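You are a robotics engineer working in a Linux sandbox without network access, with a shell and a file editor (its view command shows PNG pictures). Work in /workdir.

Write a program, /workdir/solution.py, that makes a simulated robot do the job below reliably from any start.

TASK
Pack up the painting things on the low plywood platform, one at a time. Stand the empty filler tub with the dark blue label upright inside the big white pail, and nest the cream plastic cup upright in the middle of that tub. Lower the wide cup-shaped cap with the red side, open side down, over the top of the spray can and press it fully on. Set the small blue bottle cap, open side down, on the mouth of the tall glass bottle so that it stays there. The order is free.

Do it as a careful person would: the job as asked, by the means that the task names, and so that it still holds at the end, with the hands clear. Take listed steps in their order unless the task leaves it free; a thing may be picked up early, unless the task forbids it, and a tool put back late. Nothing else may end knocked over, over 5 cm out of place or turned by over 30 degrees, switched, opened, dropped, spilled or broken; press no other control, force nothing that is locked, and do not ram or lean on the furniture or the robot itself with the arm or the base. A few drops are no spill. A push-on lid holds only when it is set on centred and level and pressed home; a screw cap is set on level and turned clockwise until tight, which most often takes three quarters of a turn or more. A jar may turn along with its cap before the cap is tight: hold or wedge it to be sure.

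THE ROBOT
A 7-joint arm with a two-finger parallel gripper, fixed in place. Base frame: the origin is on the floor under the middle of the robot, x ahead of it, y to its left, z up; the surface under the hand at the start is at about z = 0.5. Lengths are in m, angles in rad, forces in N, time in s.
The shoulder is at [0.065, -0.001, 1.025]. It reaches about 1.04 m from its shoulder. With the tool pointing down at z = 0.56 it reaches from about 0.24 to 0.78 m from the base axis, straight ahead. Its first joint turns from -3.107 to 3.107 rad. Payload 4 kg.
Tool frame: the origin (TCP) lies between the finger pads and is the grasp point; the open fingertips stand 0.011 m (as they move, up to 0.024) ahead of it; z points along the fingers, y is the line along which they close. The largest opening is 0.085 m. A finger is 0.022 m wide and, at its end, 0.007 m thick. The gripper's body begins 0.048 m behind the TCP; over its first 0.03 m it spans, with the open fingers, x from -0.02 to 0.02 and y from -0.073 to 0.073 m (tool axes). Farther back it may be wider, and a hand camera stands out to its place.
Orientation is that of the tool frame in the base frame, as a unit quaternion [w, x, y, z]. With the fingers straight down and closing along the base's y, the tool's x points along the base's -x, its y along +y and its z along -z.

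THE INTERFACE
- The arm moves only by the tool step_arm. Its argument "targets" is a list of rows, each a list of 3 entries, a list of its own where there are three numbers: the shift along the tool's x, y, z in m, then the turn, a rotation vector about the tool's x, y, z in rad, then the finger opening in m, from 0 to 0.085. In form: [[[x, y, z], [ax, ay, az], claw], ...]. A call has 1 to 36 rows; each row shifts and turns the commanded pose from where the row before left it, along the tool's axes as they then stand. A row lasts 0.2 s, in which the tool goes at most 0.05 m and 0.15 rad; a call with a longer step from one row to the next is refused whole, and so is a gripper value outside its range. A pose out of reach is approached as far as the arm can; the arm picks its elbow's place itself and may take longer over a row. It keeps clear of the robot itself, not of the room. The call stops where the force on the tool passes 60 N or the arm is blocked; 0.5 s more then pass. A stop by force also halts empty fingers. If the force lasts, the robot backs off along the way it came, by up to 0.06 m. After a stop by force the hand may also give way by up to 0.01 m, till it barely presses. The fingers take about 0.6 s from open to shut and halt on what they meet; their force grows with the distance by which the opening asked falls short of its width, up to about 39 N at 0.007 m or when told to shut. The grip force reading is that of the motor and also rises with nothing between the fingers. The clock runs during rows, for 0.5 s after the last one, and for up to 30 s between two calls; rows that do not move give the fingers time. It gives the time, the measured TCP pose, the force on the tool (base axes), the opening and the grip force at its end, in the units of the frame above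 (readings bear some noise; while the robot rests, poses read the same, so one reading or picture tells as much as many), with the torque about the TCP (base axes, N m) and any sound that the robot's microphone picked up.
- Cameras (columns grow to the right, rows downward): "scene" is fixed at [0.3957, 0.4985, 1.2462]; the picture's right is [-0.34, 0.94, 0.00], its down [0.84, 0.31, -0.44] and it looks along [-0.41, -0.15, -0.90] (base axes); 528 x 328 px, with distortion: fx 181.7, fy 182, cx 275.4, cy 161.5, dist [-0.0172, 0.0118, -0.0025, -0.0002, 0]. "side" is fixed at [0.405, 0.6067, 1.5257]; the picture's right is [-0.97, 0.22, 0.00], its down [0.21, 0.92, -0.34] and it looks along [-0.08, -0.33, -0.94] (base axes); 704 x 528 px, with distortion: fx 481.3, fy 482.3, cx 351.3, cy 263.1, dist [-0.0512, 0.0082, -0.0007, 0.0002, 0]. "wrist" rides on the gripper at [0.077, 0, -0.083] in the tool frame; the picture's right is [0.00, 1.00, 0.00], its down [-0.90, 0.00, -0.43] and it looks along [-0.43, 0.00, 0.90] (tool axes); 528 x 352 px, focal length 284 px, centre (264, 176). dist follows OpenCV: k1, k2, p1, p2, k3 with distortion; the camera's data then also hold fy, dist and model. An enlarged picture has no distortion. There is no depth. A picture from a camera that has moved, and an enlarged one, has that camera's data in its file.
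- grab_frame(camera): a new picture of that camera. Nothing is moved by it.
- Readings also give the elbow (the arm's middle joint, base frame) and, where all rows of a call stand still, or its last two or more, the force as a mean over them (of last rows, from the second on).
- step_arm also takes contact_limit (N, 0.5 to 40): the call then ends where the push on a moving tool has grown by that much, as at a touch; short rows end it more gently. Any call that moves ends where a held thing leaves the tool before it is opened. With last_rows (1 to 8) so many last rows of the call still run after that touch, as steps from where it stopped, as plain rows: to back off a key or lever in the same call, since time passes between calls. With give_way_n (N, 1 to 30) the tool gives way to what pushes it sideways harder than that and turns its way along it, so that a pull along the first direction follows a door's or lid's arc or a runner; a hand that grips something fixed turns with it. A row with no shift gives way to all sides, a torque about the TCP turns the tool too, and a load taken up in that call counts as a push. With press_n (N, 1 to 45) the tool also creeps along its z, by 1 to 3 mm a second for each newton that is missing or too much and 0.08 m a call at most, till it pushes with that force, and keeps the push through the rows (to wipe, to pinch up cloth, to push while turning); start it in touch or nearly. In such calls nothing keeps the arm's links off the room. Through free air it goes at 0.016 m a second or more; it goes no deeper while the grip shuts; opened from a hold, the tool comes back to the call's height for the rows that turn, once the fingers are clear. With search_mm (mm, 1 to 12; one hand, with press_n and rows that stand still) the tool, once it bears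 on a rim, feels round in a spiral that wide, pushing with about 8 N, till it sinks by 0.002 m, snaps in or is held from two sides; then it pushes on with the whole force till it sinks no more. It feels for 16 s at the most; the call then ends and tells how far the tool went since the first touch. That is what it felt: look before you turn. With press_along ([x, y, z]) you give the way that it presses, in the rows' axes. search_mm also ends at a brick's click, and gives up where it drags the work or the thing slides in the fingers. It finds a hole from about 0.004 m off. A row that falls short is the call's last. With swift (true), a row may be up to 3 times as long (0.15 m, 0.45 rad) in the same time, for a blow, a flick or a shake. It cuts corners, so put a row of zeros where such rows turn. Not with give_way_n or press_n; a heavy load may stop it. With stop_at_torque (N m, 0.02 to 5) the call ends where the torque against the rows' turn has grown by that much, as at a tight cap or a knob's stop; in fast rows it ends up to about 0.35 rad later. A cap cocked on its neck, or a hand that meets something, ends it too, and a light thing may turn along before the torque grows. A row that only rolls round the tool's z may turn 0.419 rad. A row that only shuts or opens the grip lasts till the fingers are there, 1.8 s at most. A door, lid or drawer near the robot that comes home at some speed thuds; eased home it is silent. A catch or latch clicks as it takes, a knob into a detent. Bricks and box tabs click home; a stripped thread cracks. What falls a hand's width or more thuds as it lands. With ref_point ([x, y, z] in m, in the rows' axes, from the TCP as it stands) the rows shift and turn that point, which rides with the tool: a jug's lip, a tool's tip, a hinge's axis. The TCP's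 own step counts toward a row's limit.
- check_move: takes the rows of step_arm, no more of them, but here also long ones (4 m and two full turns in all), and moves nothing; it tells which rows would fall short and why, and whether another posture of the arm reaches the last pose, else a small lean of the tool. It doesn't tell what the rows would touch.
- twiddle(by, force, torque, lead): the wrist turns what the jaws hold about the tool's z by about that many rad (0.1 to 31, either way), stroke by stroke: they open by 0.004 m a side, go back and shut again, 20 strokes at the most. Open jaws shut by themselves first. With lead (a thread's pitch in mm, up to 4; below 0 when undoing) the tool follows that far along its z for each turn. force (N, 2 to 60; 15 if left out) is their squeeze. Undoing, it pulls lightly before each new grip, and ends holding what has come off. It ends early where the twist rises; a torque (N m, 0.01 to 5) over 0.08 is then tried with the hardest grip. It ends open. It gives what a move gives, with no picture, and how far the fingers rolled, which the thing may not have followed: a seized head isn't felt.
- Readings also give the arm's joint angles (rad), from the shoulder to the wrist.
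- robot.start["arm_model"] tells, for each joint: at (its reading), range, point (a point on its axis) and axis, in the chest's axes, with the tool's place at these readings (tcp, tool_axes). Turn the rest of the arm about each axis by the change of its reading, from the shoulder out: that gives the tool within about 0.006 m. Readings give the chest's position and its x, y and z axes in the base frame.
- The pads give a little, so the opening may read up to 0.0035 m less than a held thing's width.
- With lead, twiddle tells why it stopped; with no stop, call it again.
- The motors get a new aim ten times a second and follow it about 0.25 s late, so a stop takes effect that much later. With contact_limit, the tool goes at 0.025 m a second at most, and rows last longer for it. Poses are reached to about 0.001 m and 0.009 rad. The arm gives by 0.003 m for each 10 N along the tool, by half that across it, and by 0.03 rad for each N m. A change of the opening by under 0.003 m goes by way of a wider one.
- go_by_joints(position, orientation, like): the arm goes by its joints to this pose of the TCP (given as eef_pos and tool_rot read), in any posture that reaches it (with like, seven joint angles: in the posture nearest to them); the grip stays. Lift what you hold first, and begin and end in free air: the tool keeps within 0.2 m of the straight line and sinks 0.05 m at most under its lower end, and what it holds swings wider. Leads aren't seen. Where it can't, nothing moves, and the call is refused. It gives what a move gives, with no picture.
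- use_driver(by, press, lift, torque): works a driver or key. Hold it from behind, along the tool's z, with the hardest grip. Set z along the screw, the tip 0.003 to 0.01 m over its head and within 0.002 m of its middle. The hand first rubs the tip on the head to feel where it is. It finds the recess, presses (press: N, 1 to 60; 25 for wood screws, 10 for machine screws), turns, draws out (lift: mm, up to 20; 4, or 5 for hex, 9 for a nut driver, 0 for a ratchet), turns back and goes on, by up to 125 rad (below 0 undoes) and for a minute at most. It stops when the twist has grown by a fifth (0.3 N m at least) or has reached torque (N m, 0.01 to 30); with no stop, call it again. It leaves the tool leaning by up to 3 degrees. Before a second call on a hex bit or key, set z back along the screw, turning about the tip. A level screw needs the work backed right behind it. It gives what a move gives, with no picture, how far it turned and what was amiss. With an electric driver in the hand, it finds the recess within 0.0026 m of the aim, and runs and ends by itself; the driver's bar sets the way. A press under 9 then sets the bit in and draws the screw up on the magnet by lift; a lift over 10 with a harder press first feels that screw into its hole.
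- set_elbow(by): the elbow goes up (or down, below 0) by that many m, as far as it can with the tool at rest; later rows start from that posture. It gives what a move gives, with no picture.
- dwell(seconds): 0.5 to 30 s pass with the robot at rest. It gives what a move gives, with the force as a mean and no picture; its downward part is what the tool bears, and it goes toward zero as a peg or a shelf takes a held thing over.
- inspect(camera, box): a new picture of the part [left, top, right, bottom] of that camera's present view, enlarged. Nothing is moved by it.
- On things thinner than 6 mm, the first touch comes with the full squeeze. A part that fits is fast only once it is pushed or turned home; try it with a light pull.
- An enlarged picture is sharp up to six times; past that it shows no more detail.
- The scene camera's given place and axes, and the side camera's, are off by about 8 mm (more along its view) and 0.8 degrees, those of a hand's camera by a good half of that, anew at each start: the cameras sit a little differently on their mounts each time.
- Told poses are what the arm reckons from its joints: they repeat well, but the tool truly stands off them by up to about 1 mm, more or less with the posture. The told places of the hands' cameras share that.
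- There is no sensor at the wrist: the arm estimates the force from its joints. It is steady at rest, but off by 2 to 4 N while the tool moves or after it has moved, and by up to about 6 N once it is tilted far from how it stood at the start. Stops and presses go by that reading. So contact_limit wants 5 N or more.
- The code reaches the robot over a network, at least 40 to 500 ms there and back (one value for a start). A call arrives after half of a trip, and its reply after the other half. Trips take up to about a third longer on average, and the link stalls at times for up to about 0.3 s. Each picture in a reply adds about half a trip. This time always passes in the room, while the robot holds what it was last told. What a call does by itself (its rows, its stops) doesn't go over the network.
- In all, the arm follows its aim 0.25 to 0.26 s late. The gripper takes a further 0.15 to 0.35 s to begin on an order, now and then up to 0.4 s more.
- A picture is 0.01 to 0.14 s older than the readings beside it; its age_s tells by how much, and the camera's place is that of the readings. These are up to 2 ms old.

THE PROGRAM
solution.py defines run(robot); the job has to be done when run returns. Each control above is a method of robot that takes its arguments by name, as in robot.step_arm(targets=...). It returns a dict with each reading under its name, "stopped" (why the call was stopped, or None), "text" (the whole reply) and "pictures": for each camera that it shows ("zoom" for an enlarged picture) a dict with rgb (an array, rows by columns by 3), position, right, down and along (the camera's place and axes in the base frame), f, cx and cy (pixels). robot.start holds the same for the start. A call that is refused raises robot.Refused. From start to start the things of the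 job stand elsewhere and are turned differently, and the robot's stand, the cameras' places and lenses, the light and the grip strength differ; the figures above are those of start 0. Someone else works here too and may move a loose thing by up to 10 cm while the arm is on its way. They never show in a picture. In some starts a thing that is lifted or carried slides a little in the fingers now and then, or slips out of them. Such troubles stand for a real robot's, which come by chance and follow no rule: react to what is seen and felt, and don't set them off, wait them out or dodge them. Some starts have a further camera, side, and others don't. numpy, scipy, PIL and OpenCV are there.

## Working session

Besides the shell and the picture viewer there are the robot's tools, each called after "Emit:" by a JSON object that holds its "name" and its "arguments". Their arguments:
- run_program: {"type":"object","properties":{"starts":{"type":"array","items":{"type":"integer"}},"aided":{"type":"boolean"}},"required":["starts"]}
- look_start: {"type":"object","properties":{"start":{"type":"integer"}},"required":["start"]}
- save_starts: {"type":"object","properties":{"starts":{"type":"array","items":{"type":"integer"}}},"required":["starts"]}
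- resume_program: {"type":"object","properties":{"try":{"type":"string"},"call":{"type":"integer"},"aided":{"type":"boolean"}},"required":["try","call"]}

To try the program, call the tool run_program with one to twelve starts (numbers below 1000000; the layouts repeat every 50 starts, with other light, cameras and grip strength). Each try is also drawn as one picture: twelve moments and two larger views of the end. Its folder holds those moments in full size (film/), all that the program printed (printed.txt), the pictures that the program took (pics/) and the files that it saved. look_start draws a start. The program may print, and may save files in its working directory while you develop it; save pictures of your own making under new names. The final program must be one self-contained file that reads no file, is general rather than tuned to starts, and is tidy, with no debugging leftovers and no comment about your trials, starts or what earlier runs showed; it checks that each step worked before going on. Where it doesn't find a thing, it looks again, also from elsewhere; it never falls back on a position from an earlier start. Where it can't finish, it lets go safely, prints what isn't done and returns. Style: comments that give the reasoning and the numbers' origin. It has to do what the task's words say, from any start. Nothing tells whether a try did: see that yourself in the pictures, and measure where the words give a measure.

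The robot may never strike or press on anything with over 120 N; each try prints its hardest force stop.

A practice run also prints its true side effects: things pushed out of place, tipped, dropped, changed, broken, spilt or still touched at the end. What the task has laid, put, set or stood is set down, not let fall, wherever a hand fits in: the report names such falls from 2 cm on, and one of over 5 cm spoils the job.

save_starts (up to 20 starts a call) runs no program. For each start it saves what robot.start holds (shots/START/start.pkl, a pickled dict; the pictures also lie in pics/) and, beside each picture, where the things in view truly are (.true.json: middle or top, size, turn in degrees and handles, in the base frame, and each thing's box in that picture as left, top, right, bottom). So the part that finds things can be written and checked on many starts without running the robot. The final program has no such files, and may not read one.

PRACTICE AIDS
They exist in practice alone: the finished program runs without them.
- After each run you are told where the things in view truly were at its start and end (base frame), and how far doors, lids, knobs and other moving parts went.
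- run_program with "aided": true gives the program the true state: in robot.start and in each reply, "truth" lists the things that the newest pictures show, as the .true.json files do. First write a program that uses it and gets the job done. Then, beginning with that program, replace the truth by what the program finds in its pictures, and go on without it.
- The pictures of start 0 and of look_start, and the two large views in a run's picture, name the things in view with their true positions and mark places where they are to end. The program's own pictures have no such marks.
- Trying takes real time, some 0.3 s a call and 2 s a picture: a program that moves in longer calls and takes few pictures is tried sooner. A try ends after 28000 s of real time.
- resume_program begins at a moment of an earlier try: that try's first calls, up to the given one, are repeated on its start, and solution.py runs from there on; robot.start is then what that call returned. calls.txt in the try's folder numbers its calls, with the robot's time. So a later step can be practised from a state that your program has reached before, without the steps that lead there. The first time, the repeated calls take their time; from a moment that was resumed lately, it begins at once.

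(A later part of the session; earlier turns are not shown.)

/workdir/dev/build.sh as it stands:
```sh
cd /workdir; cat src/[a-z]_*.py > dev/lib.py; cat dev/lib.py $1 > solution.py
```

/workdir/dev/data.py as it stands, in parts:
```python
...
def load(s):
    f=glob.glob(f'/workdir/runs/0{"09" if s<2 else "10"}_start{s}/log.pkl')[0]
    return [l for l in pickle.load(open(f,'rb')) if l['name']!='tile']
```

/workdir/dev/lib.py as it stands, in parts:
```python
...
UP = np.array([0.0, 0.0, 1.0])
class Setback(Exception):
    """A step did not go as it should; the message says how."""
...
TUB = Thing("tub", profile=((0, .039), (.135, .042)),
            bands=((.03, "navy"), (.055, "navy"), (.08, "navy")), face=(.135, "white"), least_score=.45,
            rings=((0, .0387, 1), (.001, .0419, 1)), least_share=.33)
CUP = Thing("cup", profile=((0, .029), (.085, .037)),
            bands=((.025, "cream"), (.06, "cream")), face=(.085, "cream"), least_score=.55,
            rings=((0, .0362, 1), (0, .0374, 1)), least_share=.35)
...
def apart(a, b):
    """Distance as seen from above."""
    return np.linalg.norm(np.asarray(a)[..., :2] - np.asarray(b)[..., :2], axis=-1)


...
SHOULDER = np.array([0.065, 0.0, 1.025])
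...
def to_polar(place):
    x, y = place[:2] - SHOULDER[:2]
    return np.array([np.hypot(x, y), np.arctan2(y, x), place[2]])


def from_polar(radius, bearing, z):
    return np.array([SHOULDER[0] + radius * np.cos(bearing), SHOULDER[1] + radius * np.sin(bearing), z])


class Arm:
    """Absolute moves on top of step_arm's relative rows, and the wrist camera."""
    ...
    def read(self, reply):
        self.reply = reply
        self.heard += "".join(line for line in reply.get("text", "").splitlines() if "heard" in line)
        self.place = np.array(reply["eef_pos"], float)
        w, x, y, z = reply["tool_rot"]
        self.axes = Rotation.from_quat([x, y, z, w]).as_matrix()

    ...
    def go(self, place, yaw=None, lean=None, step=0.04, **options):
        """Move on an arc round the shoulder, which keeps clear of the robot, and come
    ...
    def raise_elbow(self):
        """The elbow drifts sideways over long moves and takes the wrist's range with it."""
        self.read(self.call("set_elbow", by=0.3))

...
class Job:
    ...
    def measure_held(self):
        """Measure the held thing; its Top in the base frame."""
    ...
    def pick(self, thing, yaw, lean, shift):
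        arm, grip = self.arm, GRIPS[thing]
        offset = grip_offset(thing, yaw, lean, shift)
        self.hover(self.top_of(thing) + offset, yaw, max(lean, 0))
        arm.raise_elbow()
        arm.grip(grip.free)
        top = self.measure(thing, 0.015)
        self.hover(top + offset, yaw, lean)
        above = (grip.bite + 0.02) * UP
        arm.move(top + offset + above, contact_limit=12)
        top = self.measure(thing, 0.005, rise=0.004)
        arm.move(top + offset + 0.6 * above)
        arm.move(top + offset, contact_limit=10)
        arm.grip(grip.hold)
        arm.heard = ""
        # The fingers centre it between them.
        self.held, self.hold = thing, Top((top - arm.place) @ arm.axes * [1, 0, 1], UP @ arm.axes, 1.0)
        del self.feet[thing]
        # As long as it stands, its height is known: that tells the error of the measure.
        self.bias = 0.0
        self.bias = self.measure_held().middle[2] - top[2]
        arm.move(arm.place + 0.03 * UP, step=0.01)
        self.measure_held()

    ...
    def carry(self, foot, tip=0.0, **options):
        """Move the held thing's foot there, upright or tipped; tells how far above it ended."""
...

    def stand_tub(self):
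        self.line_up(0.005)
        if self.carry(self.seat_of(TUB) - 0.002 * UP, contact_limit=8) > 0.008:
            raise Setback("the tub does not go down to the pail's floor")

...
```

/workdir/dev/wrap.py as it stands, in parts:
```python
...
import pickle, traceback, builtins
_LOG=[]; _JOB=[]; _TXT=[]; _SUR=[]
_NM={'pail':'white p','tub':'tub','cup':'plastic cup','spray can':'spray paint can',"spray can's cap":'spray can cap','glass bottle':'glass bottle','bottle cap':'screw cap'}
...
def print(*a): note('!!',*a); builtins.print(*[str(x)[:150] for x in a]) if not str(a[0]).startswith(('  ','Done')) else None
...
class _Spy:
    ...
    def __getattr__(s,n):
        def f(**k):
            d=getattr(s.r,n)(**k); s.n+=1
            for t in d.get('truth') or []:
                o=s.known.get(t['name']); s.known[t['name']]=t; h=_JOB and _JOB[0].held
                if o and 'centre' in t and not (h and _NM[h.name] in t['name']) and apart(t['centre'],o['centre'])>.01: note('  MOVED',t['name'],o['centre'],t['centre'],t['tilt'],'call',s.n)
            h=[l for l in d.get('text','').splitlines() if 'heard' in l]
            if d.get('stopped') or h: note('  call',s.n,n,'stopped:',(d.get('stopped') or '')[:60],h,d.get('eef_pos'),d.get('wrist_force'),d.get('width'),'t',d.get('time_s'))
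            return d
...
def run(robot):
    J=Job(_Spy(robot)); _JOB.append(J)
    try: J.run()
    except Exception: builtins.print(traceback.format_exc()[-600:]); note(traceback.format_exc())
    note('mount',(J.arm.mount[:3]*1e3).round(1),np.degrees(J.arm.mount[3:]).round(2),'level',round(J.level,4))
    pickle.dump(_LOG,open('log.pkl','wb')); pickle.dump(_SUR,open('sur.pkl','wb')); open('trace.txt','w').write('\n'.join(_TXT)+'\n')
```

Emit:
{"name": "run_program", "arguments": {"starts": [21,54,55,58,61,64,70,72,73,74,75,76], "aided": true}}

```text
start 21: the program ran to its end; ended at 474 s after 250 calls; force stops 0; side effects: none; picture: runs/041_start21/film.png
truly, at the start (base frame, m): screw cap middle [0.537, 0.198, 0.507], turned -45.0 degrees; glass bottle middle [0.454, 0.289, 0.627], turned 87.0 degrees; spray paint can middle [0.475, 0.141, 0.586], turned 128.0 degrees; empty filler tub middle [0.648, 0.178, 0.567], turned 50.0 degrees; white pot top [0.297, 0.386, 0.504], turned 161.0 degrees; plastic cup middle [0.785, 0.222, 0.542], turned -94.0 degrees; white pail middle [0.297, 0.386, 0.6], turned 161.0 degrees
truly, at the end (base frame, m): screw cap middle [0.454, 0.288, 0.751], turned 82.0 degrees; glass bottle middle [0.454, 0.288, 0.627], turned 87.0 degrees; spray paint can middle [0.476, 0.14, 0.586], turned 128.0 degrees; empty filler tub middle [0.297, 0.385, 0.571], turned 83.0 degrees; plastic cup middle [0.297, 0.387, 0.551], turned -45.0 degrees; spray can cap middle [0.476, 0.14, 0.669], turned -103.0 degrees; white pail middle [0.297, 0.386, 0.6], turned 161.0 degrees
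Setback with the cup: the cup is not where it was.

start 54: the program ran to its end; ended at 456 s after 245 calls; force stops 0; side effects: none; picture: runs/041_start54/film.png
truly, at the start (base frame, m): screw cap middle [0.596, 0.224, 0.507], turned -45.0 degrees; glass bottle middle [0.392, 0.326, 0.627], turned 100.0 degrees; spray paint can middle [0.53, 0.272, 0.586], turned -33.0 degrees; empty filler tub middle [0.663, 0.03, 0.567], turned 112.0 degrees; white pot top [0.246, 0.511, 0.504], turned -175.0 degrees; plastic cup middle [0.785, 0.075, 0.542], turned -68.0 degrees; white pail middle [0.246, 0.511, 0.6], turned -175.0 degrees
truly, at the end (base frame, m): screw cap middle [0.392, 0.326, 0.751], turned -91.0 degrees; glass bottle middle [0.392, 0.326, 0.627], turned 100.0 degrees; spray paint can middle [0.53, 0.272, 0.586], turned -33.0 degrees; empty filler tub middle [0.247, 0.51, 0.571], turned 175.0 degrees; plastic cup middle [0.245, 0.51, 0.551], turned -5.0 degrees; spray can cap middle [0.53, 0.272, 0.669], turned -66.0 degrees
Setback with the tub: the tub is not where it was.

start 55: the program ran to its end; ended at 403 s after 208 calls; force stops 0; side effects: none; picture: runs/041_start55/film.png
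truly, at the start (base frame, m): screw cap middle [0.561, 0.188, 0.507], turned -45.0 degrees; glass bottle middle [0.408, 0.275, 0.627], turned 51.0 degrees; spray paint can middle [0.58, 0.329, 0.586], turned 85.0 degrees; empty filler tub middle [0.662, 0.22, 0.567], turned 171.0 degrees; plastic cup middle [0.675, 0.003, 0.542], turned -179.0 degrees; white pail middle [0.197, 0.415, 0.6], turned 154.0 degrees; spray can cap middle [0.434, 0.471, 0.525], turned -45.0 degrees
truly, at the end (base frame, m): screw cap middle [0.408, 0.275, 0.751], turned -27.0 degrees; glass bottle middle [0.408, 0.275, 0.627], turned 51.0 degrees; spray paint can middle [0.581, 0.329, 0.586], turned 85.0 degrees; empty filler tub middle [0.2, 0.416, 0.571], turned -133.0 degrees; plastic cup middle [0.2, 0.416, 0.552], turned -108.0 degrees; spray can cap middle [0.581, 0.329, 0.669], turned -64.0 degrees
Setback with the cup: a move was cut short (stopped in row 6: the arm was blocked (arm near the robot's body); the commanded pose is now the measured

start 58: the program ran to its end; ended at 461 s after 245 calls; force stops 0; side effects: none; picture: runs/041_start58/film.png
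truly, at the start (base frame, m): screw cap middle [0.617, 0.133, 0.507], turned -45.0 degrees; glass bottle middle [0.601, 0.245, 0.627], turned -70.0 degrees; spray paint can middle [0.465, 0.103, 0.586], turned -136.0 degrees; empty filler tub middle [0.801, -0.02, 0.567], turned -110.0 degrees; white pot top [0.225, 0.425, 0.504], turned 56.0 degrees; plastic cup middle [0.669, -0.044, 0.542], turned -53.0 degrees; white pail middle [0.225, 0.425, 0.6], turned 56.0 degrees; spray can cap middle [0.489, 0.416, 0.525], turned -45.0 degrees
truly, at the end (base frame, m): screw cap middle [0.601, 0.245, 0.751], turned 3.0 degrees; glass bottle middle [0.601, 0.245, 0.627], turned -70.0 degrees; spray paint can middle [0.468, 0.097, 0.586], turned -136.0 degrees; empty filler tub middle [0.225, 0.426, 0.571], turned -32.0 degrees; plastic cup middle [0.225, 0.426, 0.552], turned 20.0 degrees; spray can cap middle [0.468, 0.097, 0.669], turned -70.0 degrees
Setback with the tub: the tub is not where it was.

start 61: the program ran to its end; ended at 391 s after 207 calls; force stops 0; side effects: none; picture: runs/041_start61/film.png
truly, at the start (base frame, m): screw cap middle [0.636, 0.297, 0.507], turned -45.0 degrees; glass bottle middle [0.548, 0.393, 0.627], turned -27.0 degrees; spray paint can middle [0.471, 0.258, 0.586], turned 174.0 degrees; empty filler tub middle [0.656, 0.061, 0.567], turned 102.0 degrees; white pot top [0.322, 0.383, 0.504], turned -67.0 degrees; plastic cup middle [0.705, 0.257, 0.542], turned -35.0 degrees
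truly, at the end (base frame, m): screw cap middle [0.548, 0.393, 0.751], turned -34.0 degrees; glass bottle middle [0.548, 0.393, 0.627], turned -27.0 degrees; spray paint can middle [0.471, 0.259, 0.586], turned 174.0 degrees; empty filler tub middle [0.319, 0.378, 0.571], turned 154.0 degrees; white pot top [0.322, 0.383, 0.504], turned -67.0 degrees; plastic cup middle [0.321, 0.378, 0.552], turned -1.0 degrees; spray can cap middle [0.471, 0.259, 0.669], turned -69.0 degrees; white pail middle [0.322, 0.383, 0.6], turned -67.0 degrees

start 64: the program ran to its end; ended at 485 s after 226 calls; force stops 0; side effects: none; picture: runs/041_start64/film.png
truly, at the start (base frame, m): screw cap middle [0.512, 0.379, 0.507], turned -45.0 degrees; glass bottle middle [0.469, 0.596, 0.627], turned -3.0 degrees; spray paint can middle [0.435, 0.349, 0.586], turned -119.0 degrees; empty filler tub middle [0.645, 0.142, 0.567], turned 159.0 degrees; white pot top [0.277, 0.521, 0.504], turned 168.0 degrees; plastic cup middle [0.722, 0.289, 0.542], turned -125.0 degrees; white pail middle [0.277, 0.521, 0.6], turned 168.0 degrees
truly, at the end (base frame, m): screw cap middle [0.469, 0.596, 0.751], turned 120.0 degrees; glass bottle middle [0.469, 0.596, 0.627], turned -3.0 degrees; spray paint can middle [0.436, 0.348, 0.586], turned -119.0 degrees; empty filler tub middle [0.278, 0.523, 0.571], turned -159.0 degrees; white pot top [0.277, 0.521, 0.504], turned 168.0 degrees; plastic cup middle [0.278, 0.524, 0.552], turned -81.0 degrees; spray can cap middle [0.436, 0.348, 0.669], turned -20.0 degrees; white pail middle [0.277, 0.521, 0.6], turned 168.0 degrees

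start 70: the program ran to its end; ended at 444 s after 232 calls; force stops 0; side effects: none; picture: runs/041_start70/film.png
truly, at the start (base frame, m): screw cap middle [0.477, 0.343, 0.507], turned -45.0 degrees; glass bottle middle [0.521, 0.482, 0.627], turned -32.0 degrees; spray paint can middle [0.542, 0.297, 0.586], turned -56.0 degrees; empty filler tub middle [0.357, 0.432, 0.567], turned -62.0 degrees; white pot top [0.186, 0.503, 0.504], turned 9.0 degrees; plastic cup middle [0.687, 0.161, 0.542], turned -1.0 degrees
truly, at the end (base frame, m): screw cap middle [0.521, 0.482, 0.751], turned -31.0 degrees; glass bottle middle [0.521, 0.482, 0.627], turned -32.0 degrees; spray paint can middle [0.542, 0.297, 0.586], turned -56.0 degrees; empty filler tub middle [0.184, 0.503, 0.571], turned 11.0 degrees; white pot top [0.186, 0.503, 0.504], turned 9.0 degrees; plastic cup middle [0.185, 0.504, 0.551], turned 62.0 degrees; spray can cap middle [0.542, 0.297, 0.669], turned -79.0 degrees
Setback with the tub: the tub is not where it was.

start 72: the program ran to its end; ended at 479 s after 210 calls; force stops 0; side effects: none; picture: runs/041_start72/film.png
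truly, at the start (base frame, m): screw cap middle [0.435, 0.315, 0.507], turned -45.0 degrees; glass bottle middle [0.397, 0.481, 0.627], turned -14.0 degrees; spray paint can middle [0.517, 0.343, 0.586], turned -165.0 degrees; empty filler tub middle [0.376, 0.187, 0.567], turned 153.0 degrees; white pot top [0.189, 0.393, 0.504], turned 142.0 degrees; plastic cup middle [0.704, 0.157, 0.542], turned -149.0 degrees
truly, at the end (base frame, m): screw cap middle [0.397, 0.481, 0.751], turned -52.0 degrees; glass bottle middle [0.397, 0.481, 0.627], turned -14.0 degrees; spray paint can middle [0.517, 0.343, 0.586], turned -165.0 degrees; empty filler tub middle [0.19, 0.394, 0.571], turned -167.0 degrees; plastic cup middle [0.191, 0.393, 0.552], turned -90.0 degrees; spray can cap middle [0.517, 0.343, 0.669], turned -76.0 degrees; white pail middle [0.188, 0.392, 0.6], turned 142.0 degrees

start 73: the program ran to its end; ended at 476 s after 243 calls; force stops 0; side effects: none; picture: runs/041_start73/film.png
truly, at the start (base frame, m): screw cap middle [0.68, 0.211, 0.507], turned -45.0 degrees; glass bottle middle [0.635, 0.379, 0.627], turned -170.0 degrees; spray paint can middle [0.495, 0.19, 0.586], turned -134.0 degrees; empty filler tub middle [0.791, 0.057, 0.567], turned 46.0 degrees; white pot top [0.438, 0.349, 0.504], turned 1.0 degrees; plastic cup middle [0.839, 0.187, 0.542], turned 13.0 degrees; white pail middle [0.438, 0.349, 0.6], turned 1.0 degrees; spray can cap middle [0.553, 0.494, 0.525], turned -45.0 degrees
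truly, at the end (base frame, m): screw cap middle [0.635, 0.379, 0.751], turned -31.0 degrees; glass bottle middle [0.635, 0.379, 0.627], turned -170.0 degrees; spray paint can middle [0.495, 0.19, 0.586], turned -134.0 degrees; empty filler tub middle [0.438, 0.348, 0.571], turned 95.0 degrees; plastic cup middle [0.438, 0.347, 0.552], turned 43.0 degrees; spray can cap middle [0.495, 0.19, 0.669], turned -32.0 degrees; white pail middle [0.438, 0.349, 0.6], turned 1.0 degrees

start 74: the program ran to its end; ended at 439 s after 226 calls; force stops 0; side effects: none; picture: runs/041_start74/film.png
truly, at the start (base frame, m): screw cap middle [0.52, 0.3, 0.507], turned -45.0 degrees; glass bottle middle [0.47, 0.468, 0.627], turned 28.0 degrees; spray paint can middle [0.367, 0.286, 0.586], turned 15.0 degrees; empty filler tub middle [0.73, 0.205, 0.567], turned -140.0 degrees; white pot top [0.266, 0.412, 0.504], turned 26.0 degrees; plastic cup middle [0.605, 0.33, 0.542], turned -169.0 degrees; white pail middle [0.266, 0.412, 0.6], turned 26.0 degrees; spray can cap middle [0.393, 0.583, 0.525], turned -45.0 degrees
truly, at the end (base frame, m): screw cap middle [0.47, 0.468, 0.751], turned -28.0 degrees; glass bottle middle [0.47, 0.468, 0.627], turned 28.0 degrees; spray paint can middle [0.367, 0.286, 0.586], turned 15.0 degrees; empty filler tub middle [0.265, 0.413, 0.571], turned -86.0 degrees; white pot top [0.265, 0.411, 0.504], turned 26.0 degrees; plastic cup middle [0.265, 0.414, 0.552], turned -138.0 degrees; spray can cap middle [0.367, 0.286, 0.669], turned -16.0 degrees; white pail middle [0.265, 0.411, 0.6], turned 26.0 degrees

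start 75: the program ran to its end; ended at 552 s after 279 calls; force stops 0; side effects: none; picture: runs/041_start75/film.png
truly, at the start (base frame, m): screw cap middle [0.565, 0.296, 0.507], turned -45.0 degrees; glass bottle middle [0.535, 0.392, 0.627], turned -116.0 degrees; spray paint can middle [0.339, 0.208, 0.586], turned -106.0 degrees; empty filler tub middle [0.605, -0.016, 0.567], turned -162.0 degrees; white pot top [0.218, 0.473, 0.504], turned -131.0 degrees; plastic cup middle [0.706, 0.217, 0.542], turned -34.0 degrees; white pail middle [0.218, 0.473, 0.6], turned -131.0 degrees
truly, at the end (base frame, m): screw cap middle [0.535, 0.392, 0.751], turned 23.0 degrees; glass bottle middle [0.535, 0.392, 0.627], turned -116.0 degrees; spray paint can middle [0.339, 0.208, 0.586], turned -106.0 degrees; empty filler tub middle [0.218, 0.471, 0.571], turned -83.0 degrees; plastic cup middle [0.218, 0.471, 0.552], turned 20.0 degrees; spray can cap middle [0.339, 0.208, 0.669], turned -64.0 degrees; white pail middle [0.219, 0.473, 0.6], turned -131.0 degrees
Setback with the tub: the tub is not where it was.
Setback with the tub: the tub does not come in line with the pail.

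start 76: the program ran to its end; ended at 437 s after 227 calls; force stops 0; side effects: none; picture: runs/041_start76/film.png
truly, at the start (base frame, m): screw cap middle [0.571, 0.178, 0.507], turned -45.0 degrees; glass bottle middle [0.547, 0.367, 0.627], turned 19.0 degrees; spray paint can middle [0.484, 0.223, 0.586], turned -86.0 degrees; empty filler tub middle [0.803, 0.051, 0.567], turned -70.0 degrees; white pot top [0.23, 0.403, 0.504], turned 46.0 degrees; plastic cup middle [0.72, 0.151, 0.542], turned -108.0 degrees
truly, at the end (base frame, m): screw cap middle [0.547, 0.367, 0.751], turned 64.0 degrees; glass bottle middle [0.547, 0.367, 0.627], turned 19.0 degrees; spray paint can middle [0.484, 0.223, 0.586], turned -86.0 degrees; empty filler tub middle [0.23, 0.405, 0.571], turned -3.0 degrees; white pot top [0.23, 0.403, 0.504], turned 46.0 degrees; plastic cup middle [0.23, 0.405, 0.552], turned -54.0 degrees; spray can cap middle [0.484, 0.223, 0.669], turned -78.0 degrees; white pail middle [0.23, 0.403, 0.6], turned 46.0 degrees
```

```bash
cd /workdir && grep -n -B10 -A8 "blocked" runs/041_start55/trace.txt | cut -c1-220 | head -40; echo ......; grep -n -B12 -A4 "come in line" runs/041_start75/trace.txt | cut -c1-200; echo ......; sed -n '/pick spray/,$p' runs/041_start58/trace.txt | head -22 | cut -c1-200; grep -n "spray can \|MOVED" runs/041_start58/trace.txt | cut -c1-200
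```

```text
8-> seat tub call 42 t 80.6
9-  #4 pail d[-1.3 -2.3  0. ] tilt 0.0 sh 0.76 true err [0.7 1.  1.8] tilt 0 w 0.0568 0.0
10-  #5 tub* d[ 0.4  0.1 -1.1] tilt 0.6 sh 0.71 true err [0.7 0.2 0.4] tilt 0 w 0.0568 0.0
11-  #6 tub* d[ 0.7  0.1 -0.9] tilt 0.6 sh 0.72 true err [0.2 1.  0.6] tilt 0 w 0.0568 0.1
12-> let_go call 50 t 106.0
13-  left tub ([0.198, 0.416, 0.571], 0)
14-> confirm tub call 52 t 110.2
15-  #7 tub d[1.3 0.1 0. ] tilt 0.0 sh 0.60 true err [1.  0.1 2.3] tilt 0 w 0.0304 0.0
16-  look_into_tub (np.float32(0.908803), None)
17-> survey call 56 t 117.0
18:  call 59 step_arm stopped: stopped in row 6: the arm was blocked (arm near the robot's  [] [0.2825, 0.3942, 1.1204] [1.7, 1.8, 1.7] 0.0848 t 122.2
19:!! Setback with the cup: a move was cut short (stopped in row 6: the arm was blocked (arm near the robot's body); the commanded pose is now the measured one).
20-> survey call 59 t 122.2
21-  survey 1 []
22-> pick cup 0.008 0.0 0.0 call 68 t 134.2
23-  #8 cup d[-1.1 -0.   0. ] tilt 0.0 sh 0.70 true err [0.3 1.6 2.3] tilt 0 w 0.0304 0.1
24-  #9 cup d[ 0.2 -0.4  0. ] tilt 0.0 sh 0.71 true err [0.5 1.1 2.3] tilt 0 w 0.0304 0.0
25-  #10 cup* d[-2.9  0.3 -2.4] tilt 1.0 sh 0.67 true err [-3.1  1.6 -1.1] tilt 0 w 0.0484 0.0
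26-  #11 cup* d[0.1 0.1 0.4] tilt 0.2 sh 0.69 true err [0.9 1.1 1.5] tilt 0 w 0.0484 0.1
27-> seat cup call 81 t 164.7
......
10-  survey 1 []
11-> pick tub -0.053 0.0 0.0 call 46 t 91.4
12-  #3 tub d[4.6 0.9 0. ] tilt 0.0 sh 0.63 true err [-1.8 -0.8  2.6] tilt 0 w 0.0307 0.1
13-  #4 tub d[ 0.3 -1.2  0. ] tilt 0.0 sh 0.53 true err [-1.5 -2.   2.6] tilt 0 w 0.0307 0.1
14-  #5 tub* d[-1.9 -1.5 -2.8] tilt 0.9 sh 0.66 true err [-3.1 -2.8 -2.2] tilt 1 w 0.0575 0.0
15-  #6 tub* d[-1.3 -1.1 -0.8] tilt 2.0 sh 0.74 true err [-5.8 -0.8 -0. ] tilt 1 w 0.0575 0.1
16-> seat tub call 59 t 122.8
17-  #7 pail d[ 0.3 -1.2  0. ] tilt 0.0 sh 0.78 true err [-0.4 -2.3  2.1] tilt 0 w 0.0575 0.0
18-  #8 tub* d[ 0.4 -1.3 -1.6] tilt 0.8 sh 0.71 true err [ 0.8 -1.9 -0.5] tilt 1 w 0.0575 0.1
19-  #9 tub* d[-0.1 -1.3 -1. ] tilt 1.0 sh 0.73 true err [-0.5 -3.1 -0. ] tilt 1 w 0.0575 0.1
20-  #10 tub* d[-0.2 -1.1 -1.6] tilt 0.9 sh 0.70 true err [-0.  -2.2  0.1] tilt 1 w 0.0575 0.2
21-  #11 tub* d[-1.8 -7.4 -8.2] tilt 0.9 sh 0.71 true err [-2.3 -8.7 -6.8] tilt 1 w 0.0575 0.0
22:!! Setback with the tub: the tub does not come in line with the pail.
23-> set_aside call 70 t 144.8
24-  #12 tub* d[4.4 4.5 6.8] tilt 1.3 sh 0.68 true err [-1.7 -1.8 -0.2] tilt 1 w 0.0575 0.0
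25-> let_go call 75 t 156.8
26-  left tub ([0.385, 0.357, 0.567], 0)
......
> pick spray can's cap 0.779 0.0 0.0 call 200 t 381.6
  #36 spray can's cap d[ 0.  -1.6  0. ] tilt 0.0 sh 1.00 true err [-0.4  1.   1.7] tilt 0 w 0.0851 0.1
  #37 spray can's cap d[0.3 0.3 0. ] tilt 0.0 sh 0.59 true err [-0.   1.4  1.7] tilt 0 w 0.0851 0.0
  #38 spray can's cap* d[-0.2 -0.6 -1.6] tilt 0.7 sh 0.98 true err [-0.4  0.4  0.1] tilt 0 w 0.066 31.7
  #39 spray can's cap* d[-0.1 -0.4  0. ] tilt 0.6 sh 0.98 true err [-1.1  0.   0.7] tilt 0 w 0.066 31.7
> seat spray can's cap call 213 t 409.9
  #40 spray can d[0.9 0.2 0. ] tilt 0.0 sh 0.76 true err [-0.3  1.1  1.7] tilt 0 w 0.0657 30.6
  #41 spray can d[0.  0.2 0. ] tilt 0.0 sh 0.90 true err [-0.3  1.3  1.7] tilt 0 w 0.0657 30.3
  #42 spray can's cap* d[-0.1  0.1 -1.8] tilt 0.9 sh 0.99 true err [-0.9 -0.   0.5] tilt 0 w 0.0657 30.7
  #43 spray can's cap* d[-0.2 -0.3 -1.7] tilt 0.9 sh 0.98 true err [-0.7  0.1  0.1] tilt 0 w 0.0657 31.0
  #44 spray can's cap* d[-0.3  0.3 -1.7] tilt 0.9 sh 0.99 true err [-1.6  0.2  0.2] tilt 0 w 0.0657 30.4
  call 225 step_arm stopped: stopped in row 3: the force on the tool changed by as much a [] [0.4656, 0.1043, 0.6905] [0.0, 0.0, 2.0] 0.0657 t 431.5
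  call 228 step_arm stopped:  ['heard: snap'] [0.4659, 0.1045, 0.6892] [-2.2, -0.1, 13.2] 0.0657 t 435.6
> let_go call 229 t 437.0
  left spray can's cap ([0.468, 0.097, 0.669], 0)
> confirm spray can's cap call 232 t 442.6
  #45 spray can's cap* d[ 1.8 -6.5 -1.2] tilt 0.9 sh 0.99 true err [-1.2  1.1  0.6] tilt 0 w 0.0851 0.1
> confirm tub call 235 t 446.9
  #46 tub d[-2.   0.4  0. ] tilt 0.0 sh 0.79 true err [-0.   0.1  2.2] tilt 0 w 0.0851 0.0
  look_into_tub (np.float32(1.125339), np.float64(0.054000000000000006))
> confirm cup call 238 t 451.4
  #47 tub d[-0.2 -0.2  0. ] tilt 0.0 sh 0.82 true err [-0.2 -0.1  2.2] tilt 0 w 0.0851 0.1
14:  MOVED empty filler tub [0.443, 0.258, 0.567] [0.453, 0.313, 0.567] 0 call 56
45:  MOVED empty filler tub [0.226, 0.427, 0.571] [0.231, 0.438, 0.571] 0 call 126
46:  MOVED empty filler tub [0.231, 0.438, 0.571] [0.223, 0.418, 0.574] 4 call 128
47:  MOVED empty filler tub [0.22, 0.411, 0.571] [0.231, 0.439, 0.571] 0 call 130
48:  MOVED empty filler tub [0.231, 0.439, 0.571] [0.223, 0.417, 0.572] 2 call 132
49:  MOVED empty filler tub [0.221, 0.409, 0.603] [0.23, 0.435, 0.573] 2 call 134
50:  MOVED empty filler tub [0.231, 0.438, 0.571] [0.221, 0.414, 0.571] 0 call 136
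51:  MOVED empty filler tub [0.221, 0.414, 0.571] [0.225, 0.424, 0.571] 0 call 138
85:  #40 spray can d[0.9 0.2 0. ] tilt 0.0 sh 0.76 true err [-0.3  1.1  1.7] tilt 0 w 0.0657 30.6
86:  #41 spray can d[0.  0.2 0. ] tilt 0.0 sh 0.90 true err [-0.3  1.3  1.7] tilt 0 w 0.0657 30.3
```

```bash
cd /workdir && sed -n '222,234p' runs/041_start58/calls.txt | cut -c1-260; sed -n '55,62p' runs/041_start55/calls.txt | cut -c1-300; for d in runs/04[01]_start*; do echo $d $(grep "confirm spray" -A1 $d/trace.txt | grep "#" | head -1 | cut -c1-60) $(grep -h snap $d/trace.txt | sed 's/.*\] \[\(.*\)\] 0.0.*/\1/'); done
```

```text
222 426.8 s inspect
223 428.6 s step_arm
224 428.7 s inspect
225 431.5 s step_arm
226 432.9 s step_arm
227 434.2 s step_arm
228 435.6 s step_arm
229 437.0 s step_arm
230 438.6 s step_arm
231 440.4 s step_arm
232 442.6 s step_arm
233 444.3 s step_arm
234 446.9 s step_arm
55 117.1 s inspect
56 117.4 s inspect
57 120.3 s step_arm
58 120.4 s grab_frame
59 122.2 s step_arm
60 124.2 s step_arm
61 124.3 s grab_frame
62 126.8 s step_arm
runs/040_start0 #37 spray can's cap* d[ 0.3 1.8 -0.8] tilt 0.3 sh 1.00 tr -1.1, -0.3, 8.8
runs/040_start10 #43 spray can's cap* d[ 0.7 -0.3 0.4] tilt 0.2 sh 0.98 tr -3.8, -1.4, 10.7
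runs/040_start12 #54 spray can's cap* d[ 0.4 -0.1 0.7] tilt 0.5 sh 0.96 tr -2.4, -1.8, 14.2
runs/040_start13 #42 spray can's cap* d[-0.3 -0.5 0.1] tilt 0.3 sh 1.00 tr -1.5, -2.7, 14.7
runs/040_start15 #37 spray can's cap* d[-1.4 -0.2 1. ] tilt 0.3 sh 1.00 tr -0.3, -2.1, 10.9
runs/040_start16 #49 spray can's cap* d[ 0.3 0.4 -0.7] tilt 0.4 sh 1.00 tr -3.1, -1.0, 11.6
runs/040_start17 #46 spray can's cap* d[ 0.3 0.4 -0.2] tilt 0.5 sh 0.99 tr -1.2, -0.4, 9.4
runs/040_start18 #51 spray can's cap* d[ 0.1 0.3 -0.8] tilt 0.6 sh 1.00 tr -2.9, -2.2, 14.9
runs/040_start2 #41 spray can's cap* d[ 0.3 -0.2 0.2] tilt 0.3 sh 0.99 tr -2.6, -2.6, 9.7
runs/040_start21
runs/040_start27 #37 spray can's cap* d[0.1 0.2 0.7] tilt 0.2 sh 1.00 true -3.3, -2.4, 14.8
runs/040_start7 #47 spray can's cap* d[ 0.1 0.3 -0.6] tilt 0.2 sh 1.00 tr -1.0, -3.2, 11.6
runs/041_start21 #48 spray can's cap* d[ 0.6 -1.6 1.8] tilt 0.5 sh 1.00 tr -2.9, -1.0, 15.0
runs/041_start54 #45 spray can's cap* d[-0. 0.1 -0.4] tilt 0.2 sh 0.98 tr -2.7, -1.0, 11.4
runs/041_start55 #36 spray can's cap* d[ 0.2 -0.1 -0.8] tilt 0.3 sh 1.00 tr -0.7, -2.2, 12.8
runs/041_start58 #45 spray can's cap* d[ 1.8 -6.5 -1.2] tilt 0.9 sh 0.99 tr -2.2, -0.1, 13.2
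runs/041_start61 #38 spray can's cap* d[ 0.1 1.1 -0.6] tilt 0.4 sh 0.99 tr -0.4, 1.8, 7.2
runs/041_start64 #41 spray can's cap* d[ 0.7 -0.1 0. ] tilt 0.2 sh 1.00 tr -4.0, -0.3, 13.3
runs/041_start70 #44 spray can's cap* d[0.5 0.5 0.2] tilt 0.4 sh 1.00 true -3.0, -3.4, 12.8
runs/041_start72 #38 spray can's cap* d[-0.2 -0.2 0.9] tilt 0.4 sh 0.97 tr -5.1, -2.7, 14.9
runs/041_start73 #44 spray can's cap* d[0.2 0.2 0.7] tilt 0.3 sh 1.00 true -5.0, -3.1, 12.4
runs/041_start74 #41 spray can's cap* d[ 2.8 -0.6 1.3] tilt 0.2 sh 1.00 tr 0.4, -2.1, 12.6
runs/041_start75 #57 spray can's cap* d[-0.6 0.5 -2.1] tilt 0.6 sh 0.99 tr -1.5, -2.4, 12.9
runs/041_start76 #42 spray can's cap* d[-0.5 0.7 0.6] tilt 0.4 sh 1.00 tr -0.7, -0.1, 11.8
```

```bash
cd /workdir && cat > dev/probe.py <<'EOF'

def run(robot):
    s=robot.start
    print(s['text'][:900])
    for i in range(2):
        r=robot.set_elbow(by=0.3); print(r['joint angles'], r['elbow'], r['stopped'])
EOF
sh dev/build.sh dev/probe.py
```

```text
(no output)
```

Emit:
{"name": "resume_program", "arguments": {"try": "041_start55", "call": 59}}

```text
start 55: the program ran to its end; ended at 124 s after 2 calls; force stops 0; side effects: none; picture: runs/042_start55/film.png
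truly, at the start (base frame, m): screw cap middle [0.561, 0.188, 0.507], turned -45.0 degrees; glass bottle middle [0.408, 0.275, 0.627], turned 51.0 degrees; spray paint can middle [0.58, 0.329, 0.586], turned 85.0 degrees; empty filler tub middle [0.662, 0.22, 0.567], turned 171.0 degrees; plastic cup middle [0.675, 0.003, 0.542], turned -179.0 degrees; white pail middle [0.197, 0.415, 0.6], turned 154.0 degrees; spray can cap middle [0.434, 0.471, 0.525], turned -45.0 degrees
truly, at the end (base frame, m): screw cap middle [0.561, 0.188, 0.507], turned -45.0 degrees; glass bottle middle [0.408, 0.275, 0.627], turned 51.0 degrees; spray paint can middle [0.58, 0.329, 0.586], turned 85.0 degrees; empty filler tub middle [0.198, 0.416, 0.571], turned -137.0 degrees; white pot top [0.197, 0.415, 0.504], turned 154.0 degrees; plastic cup middle [0.675, 0.003, 0.542], turned -179.0 degrees
time_s: 122.2
eef_pos: [0.2825, 0.3941, 1.1201]
tool_rot: [-0.103, 0.844, 0.498, 0.171]
wrist_force: [1.7, 1.8, 1.7]
wrist_torque: [-0.21, 0.23, -0.01]
width: 0.0848
grasp_force: 0.0
joint angles: [2.178, 0.663, 2.014, 1.679, -0.911, 1.494, 0.867]
elbow: [-0.078, 0.225, 1.3529]
joints allow a turn about the tool's z of: [4.189, 0.0]
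the upper arm leant on something, up to 22 N
chest position: [-0.0, -0.0001, 1.0247]
chest axes: [[1.0, -0.0001, 0.0001], [0.0001, 1.0, 0.0], [-0.0001, 0.0, 1.0]]
stops so far: 1
stopped in row 6: the arm was blocked (arm near the robot's body); the commanded pose is now the measured one
[2.18, 0.665, 2.016, 1.679, -0.911, 1.492, 0.867] [-0.0789, 0.2247, 1.3519] None
[2.18, 0.665, 2.016, 1.679, -0.911, 1.492, 0.867] [-0.0789, 0.2247, 1.3519] None
```

View /workdir/runs/042_start55/film.png

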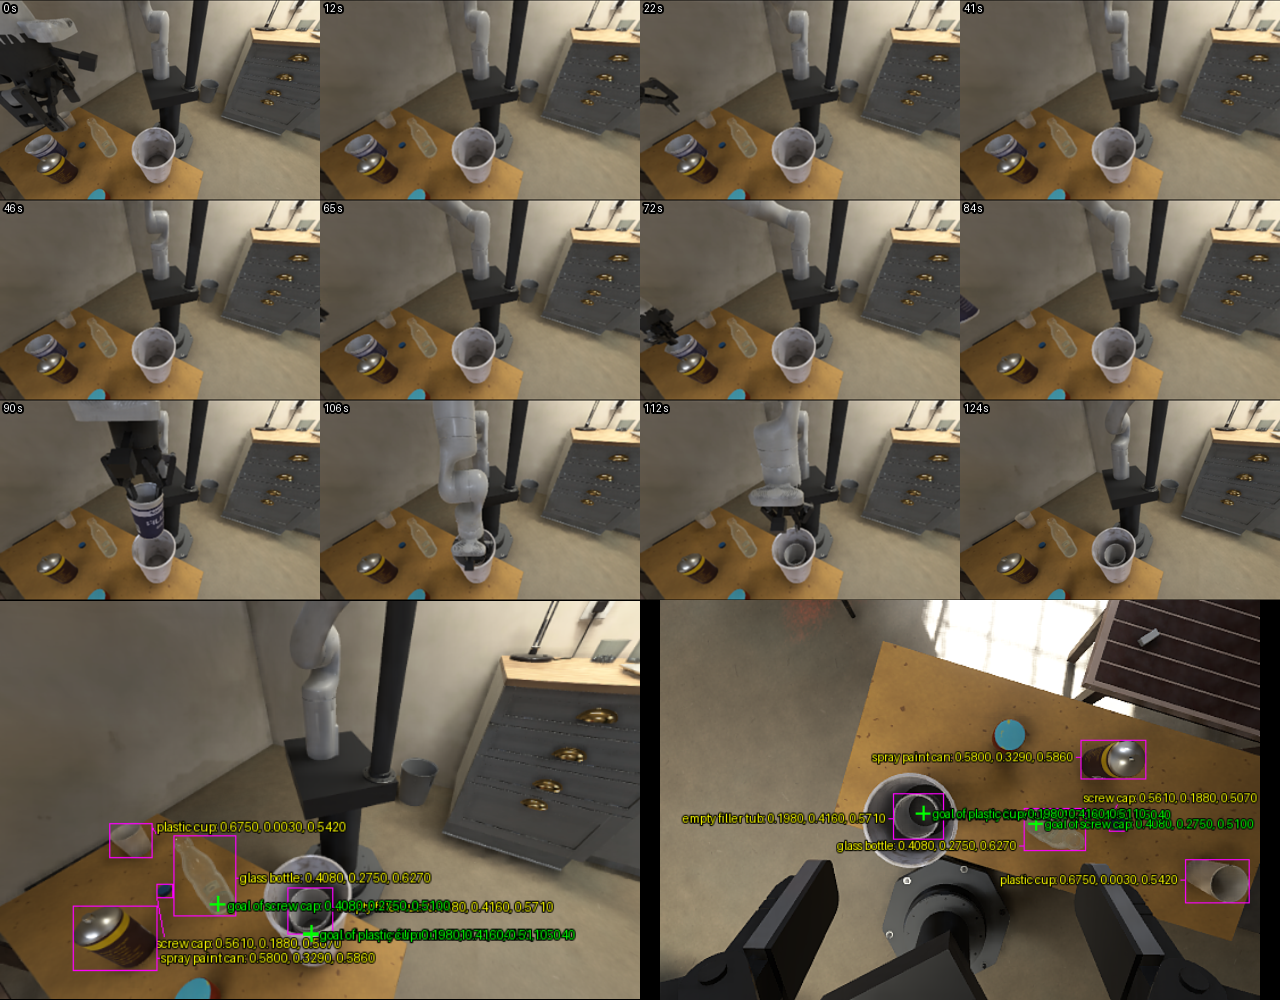

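```bash
cd /workdir && ls runs/042_start55 runs/042_start55/film runs/041_start55 | head -50; python3 -c "
import pickle
s=pickle.load(open('shots/0/start.pkl','rb')); print(s['arm_model'])"; ls dev
```

```text
runs/041_start55:
calls.txt
film
film.png
log.pkl
pics
printed.txt
solution.py
sur.pkl
trace.txt

runs/042_start55:
calls.txt
film
film.png
printed.txt
solution.py

runs/042_start55/film:
00_0s.png
01_12s.png
02_22s.png
03_41s.png
04_46s.png
05_65s.png
06_72s.png
07_84s.png
08_90s.png
09_106s.png
10_112s.png
11_124s.png
{'at': [1.3247, 0.35657, -0.00192, 1.56818, 0.00035, 1.21684, 1.81183], 'range': [[-3.05433, 3.05433], [-2.19911, 2.19911], [-3.05433, 3.05433], [0.03491, 2.53073], [-3.05433, 3.05433], [-2.04204, 2.04204], [-3.05433, 3.05433]], 'point': [[0.06, 0.0, -0.1284], [0.0652, -0.0013, 0.0], [0.0893, 0.0683, 0.1972], [0.101, 0.1411, 0.3943], [0.142, 0.3324, 0.3221], [0.1659, 0.4288, 0.2853], [0.1657, 0.4289, 0.1179]], 'axis': [[0.0, 0.0, 1.0], [-0.9699, 0.2436, 0.0], [-0.085, -0.3385, -0.9371], [-0.9703, 0.2419, 0.0006], [-0.2267, -0.9102, 0.3466], [-0.9703, 0.2417, 0.0002], [0.0002, 0.0, 1.0]], 'slides': [False, False, False, False, False, False, False], 'tcp': [0.1656, 0.4289, -0.0242], 'tool_axes': [[-1.0, 0.0032, 0.0002], [0.0032, 1.0, 0.0], [-0.0002, 0.0, -1.0]]}
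build.sh
cal.pkl
data.py
e1.py
e10.py
e11.py
e12.py
e13.py
e14.py
e15.py
e2.py
e3.py
e4.py
e5.py
e6.py
e7.py
e8.py
e9.py
e_fit_old.py
h_job_old.py
lib.py
lib0.py
lib1.py
meas1.py
polar.py
probe.py
rect.py
rings.py
src_026
stats.py
t1.py
t10.py
t11.py
t12.py
t13.py
t14.py
t15.py
t16.py
t17.py
t18.py
t19.py
t2.py
t20.py
t21.py
t22.py
t23.py
t24.py
t25.py
t26.py
t3.py
t30.py
t31.py
t4.py
t5.py
t6.py
t7.py
t8.py
t9.py
view.py
wrap.py
x.py
```

```bash
cd /workdir && cat > dev/probe.py <<'EOF'

def show(tag,arm):
    r=arm.reply; print(tag,np.round(to_polar(arm.place),2),'yaw %.2f lean %.2f'%(arm.yaw,arm.lean),np.round(r['joint angles'],2),r['elbow'],r['stopped'])
def run(robot):
    arm=Arm(robot); show('s',arm)
    p=to_polar(arm.place); y,l=arm.yaw,arm.lean
    e=np.array([.45,1.4,1.12])
    for k in np.linspace(0,1,5)[1:]:
        arm.go(from_polar(*(p+(e-p)*k)),y+(1.4-y)*k,l+(.4-l)*k); show('up',arm)
    arm.raise_elbow(); show('raised',arm)
    for b in (.93,.47,0):
        arm.go(from_polar(.45,b,1.12),b,.4); show('sw',arm)
    arm.raise_elbow(); show('raised',arm)
EOF
sh dev/build.sh dev/probe.py
```

```text
(no output)
```

Emit:
{"name": "resume_program", "arguments": {"try": "041_start55", "call": 56}}

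```text
start 55: the program ran to its end; ended at 135 s after 10 calls; force stops 0; side effects: none; picture: runs/043_start55/film.png
truly, at the start (base frame, m): screw cap middle [0.561, 0.188, 0.507], turned -45.0 degrees; glass bottle middle [0.408, 0.275, 0.627], turned 51.0 degrees; spray paint can middle [0.58, 0.329, 0.586], turned 85.0 degrees; empty filler tub middle [0.662, 0.22, 0.567], turned 171.0 degrees; plastic cup middle [0.675, 0.003, 0.542], turned -179.0 degrees; white pail middle [0.197, 0.415, 0.6], turned 154.0 degrees; spray can cap middle [0.434, 0.471, 0.525], turned -45.0 degrees
truly, at the end (base frame, m): screw cap middle [0.561, 0.188, 0.507], turned -45.0 degrees; glass bottle middle [0.408, 0.275, 0.627], turned 51.0 degrees; spray paint can middle [0.58, 0.329, 0.586], turned 85.0 degrees; empty filler tub middle [0.198, 0.416, 0.571], turned -137.0 degrees; white pot top [0.197, 0.415, 0.504], turned 154.0 degrees; plastic cup middle [0.675, 0.003, 0.542], turned -179.0 degrees
s [0.4  1.3  0.82] yaw 0.86 lean 0.40 [ 2.27  0.78  1.2   2.35 -1.57  0.53  0.96] [-0.1269, 0.236, 1.319] None
up [0.41 1.33 0.89] yaw 1.00 lean 0.40 [ 2.44  0.69  1.5   2.26 -1.18  0.7   0.79] [-0.141, 0.1849, 1.3449] None
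up [0.43 1.35 0.97] yaw 1.13 lean 0.40 [ 2.54  0.71  1.79  2.1  -1.01  1.    0.79] [-0.1629, 0.1681, 1.3401] None
up [0.44 1.37 1.04] yaw 1.27 lean 0.40 [ 2.57  0.69  1.94  1.91 -0.92  1.24  0.82] [-0.16, 0.1601, 1.346] None
up [0.45 1.4  1.12] yaw 1.40 lean 0.40 [ 2.51  0.68  2.03  1.68 -0.92  1.51  0.88] [-0.1469, 0.1699, 1.3501] None
raised [0.45 1.4  1.12] yaw 1.40 lean 0.40 [ 2.51  0.68  2.03  1.68 -0.92  1.51  0.88] [-0.147, 0.1711, 1.349] None
sw [0.45 0.93 1.12] yaw 0.93 lean 0.40 [ 2.05  0.66  2.01  1.68 -0.9   1.48  0.86] [-0.0478, 0.2399, 1.3542] None
sw [0.45 0.47 1.12] yaw 0.47 lean 0.40 [ 1.62  0.61  1.96  1.67 -0.84  1.42  0.8 ] [0.0609, 0.2449, 1.368] None
sw [ 0.45 -0.    1.12] yaw 0.00 lean 0.40 [ 1.19  0.55  1.92  1.67 -0.79  1.37  0.75] [0.1572, 0.204, 1.38] None
raised [ 0.45 -0.    1.12] yaw 0.00 lean 0.40 [ 0.96  0.05  1.04  1.67 -0.08  1.05  0.1 ] [0.0829, 0.0182, 1.4451] None
```

```bash
cd /workdir && python3 - <<'EOF'
p='dev/wrap.py'; s=open(p).read()
s=s.replace("_LOG=[];","_ARM=[]; _LOG=[];")
s=s.replace("            h=[l for l in d.get('text','').splitlines() if 'heard' in l]\n","""            h=[l for l in d.get('text','').splitlines() if 'heard' in l or 'leant' in l]
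            if any('leant' in l for l in h): builtins.print('LEANT',s.n,h)
            if 'joint angles' in d and n not in ('inspect','grab_frame'):
                import sys
                fr=sys._getframe(); st=[]
                while fr: st.append(fr.f_code.co_name); fr=fr.f_back
                _ARM.append(dict(n=s.n,call=n,q=d['joint angles'],elbow=d['elbow'],pos=d['eef_pos'],rot=d['tool_rot'],stack=[x for x in st if x not in ('f','g','call','go','move','run','pack')][:3]))
""")
s=s.replace("    pickle.dump(_LOG,","    pickle.dump(_ARM,open('arm.pkl','wb')); pickle.dump(_LOG,")
open(p,'w').write(s)
p='src/h_job.py'; s=open(p).read()
old=s[s.index("        self.measure_held()\n        for _ in range(3):"):s.index("    def stand_tub(")]
new='''        # The caps must sit closely; tub and cup go in with a centimetre to spare.
        close = 0.003 if thing in (TUB, CUP) else 0.0007
        self.measure_held()
        for _ in range(3):
            self.carry(foot, contact_limit=10)
            top = self.measure_held()
            if apart(top.middle, foot) < close and top.tilt < 0.03:
                return
        if apart(top.middle, foot) > close + 0.0013 or top.tilt > 0.06:
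            raise Setback(f"the {thing.name} does not come in line with the {base.name}")

'''
s=s.replace(old,new); open(p,'w').write(s)
EOF
sh dev/build.sh dev/wrap.py
cat > dev/elb.py <<'EOF'
import sys,glob,pickle,numpy as np
from lib import *
def swivel(a):
    w,x,y,z=a['rot']; R=Rotation.from_quat([x,y,z,w]).as_matrix(); W=np.array(a['pos'])-.31*R[:,2]-SHOULDER
    n=np.cross(UP,W); n/=np.linalg.norm(n); return (np.array(a['elbow'])-SHOULDER)@n, R
if __name__=='__main__':
  for d in sorted(glob.glob('runs/'+sys.argv[1]+'*')):
    A=pickle.load(open(d+'/arm.pkl','rb')); s=np.array([swivel(a)[0] for a in A]); E=np.array([a['elbow'] for a in A])
    print(d,'max |side| %.2f'%abs(s).max(),'min elbow x %.3f'%E[:,0].min())
    if len(sys.argv)>2:
      for a,v in zip(A,s):
        if int(sys.argv[2])<=a['n']<=int(sys.argv[3]):
          R=swivel(a)[1]; p=to_polar(np.array(a['pos']))
          print(a['n'],a['call'][:9],p.round(2),'turn %.2f lean %.2f'%((np.arctan2(R[1,0],R[0,0])-p[1]+np.pi)%(2*np.pi)-np.pi,np.arcsin(R[2,0])),'side %.2f'%v,np.round(a['q'],1),*a['stack'][:2])
EOF
```

```text
(no output)
```

Emit:
{"name": "run_program", "arguments": {"starts": [55,72], "aided": true}}

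```text
start 55: the program ran to its end; ended at 395 s after 204 calls; force stops 0; side effects: none; picture: runs/044_start55/film.png
truly, at the start (base frame, m): screw cap middle [0.561, 0.188, 0.507], turned -45.0 degrees; glass bottle middle [0.408, 0.275, 0.627], turned 51.0 degrees; spray paint can middle [0.58, 0.329, 0.586], turned 85.0 degrees; empty filler tub middle [0.662, 0.22, 0.567], turned 171.0 degrees; plastic cup middle [0.675, 0.003, 0.542], turned -179.0 degrees; white pail middle [0.197, 0.415, 0.6], turned 154.0 degrees; spray can cap middle [0.434, 0.471, 0.525], turned -45.0 degrees
truly, at the end (base frame, m): screw cap middle [0.408, 0.275, 0.751], turned -27.0 degrees; glass bottle middle [0.408, 0.275, 0.627], turned 51.0 degrees; spray paint can middle [0.58, 0.329, 0.586], turned 85.0 degrees; empty filler tub middle [0.198, 0.414, 0.571], turned -134.0 degrees; plastic cup middle [0.198, 0.414, 0.552], turned -108.0 degrees; spray can cap middle [0.58, 0.329, 0.669], turned -64.0 degrees

start 72: the program ran to its end; ended at 471 s after 207 calls; force stops 0; side effects: none; picture: runs/044_start72/film.png
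truly, at the start (base frame, m): screw cap middle [0.435, 0.315, 0.507], turned -45.0 degrees; glass bottle middle [0.397, 0.481, 0.627], turned -14.0 degrees; spray paint can middle [0.517, 0.343, 0.586], turned -165.0 degrees; empty filler tub middle [0.376, 0.187, 0.567], turned 153.0 degrees; white pot top [0.189, 0.393, 0.504], turned 142.0 degrees; plastic cup middle [0.704, 0.157, 0.542], turned -149.0 degrees
truly, at the end (base frame, m): screw cap middle [0.397, 0.481, 0.751], turned -52.0 degrees; glass bottle middle [0.397, 0.481, 0.627], turned -14.0 degrees; spray paint can middle [0.517, 0.343, 0.586], turned -165.0 degrees; empty filler tub middle [0.192, 0.402, 0.571], turned -167.0 degrees; white pot top [0.189, 0.393, 0.504], turned 142.0 degrees; plastic cup middle [0.192, 0.404, 0.552], turned -90.0 degrees; spray can cap middle [0.517, 0.343, 0.669], turned -76.0 degrees; white pail middle [0.189, 0.393, 0.6], turned 142.0 degrees
```

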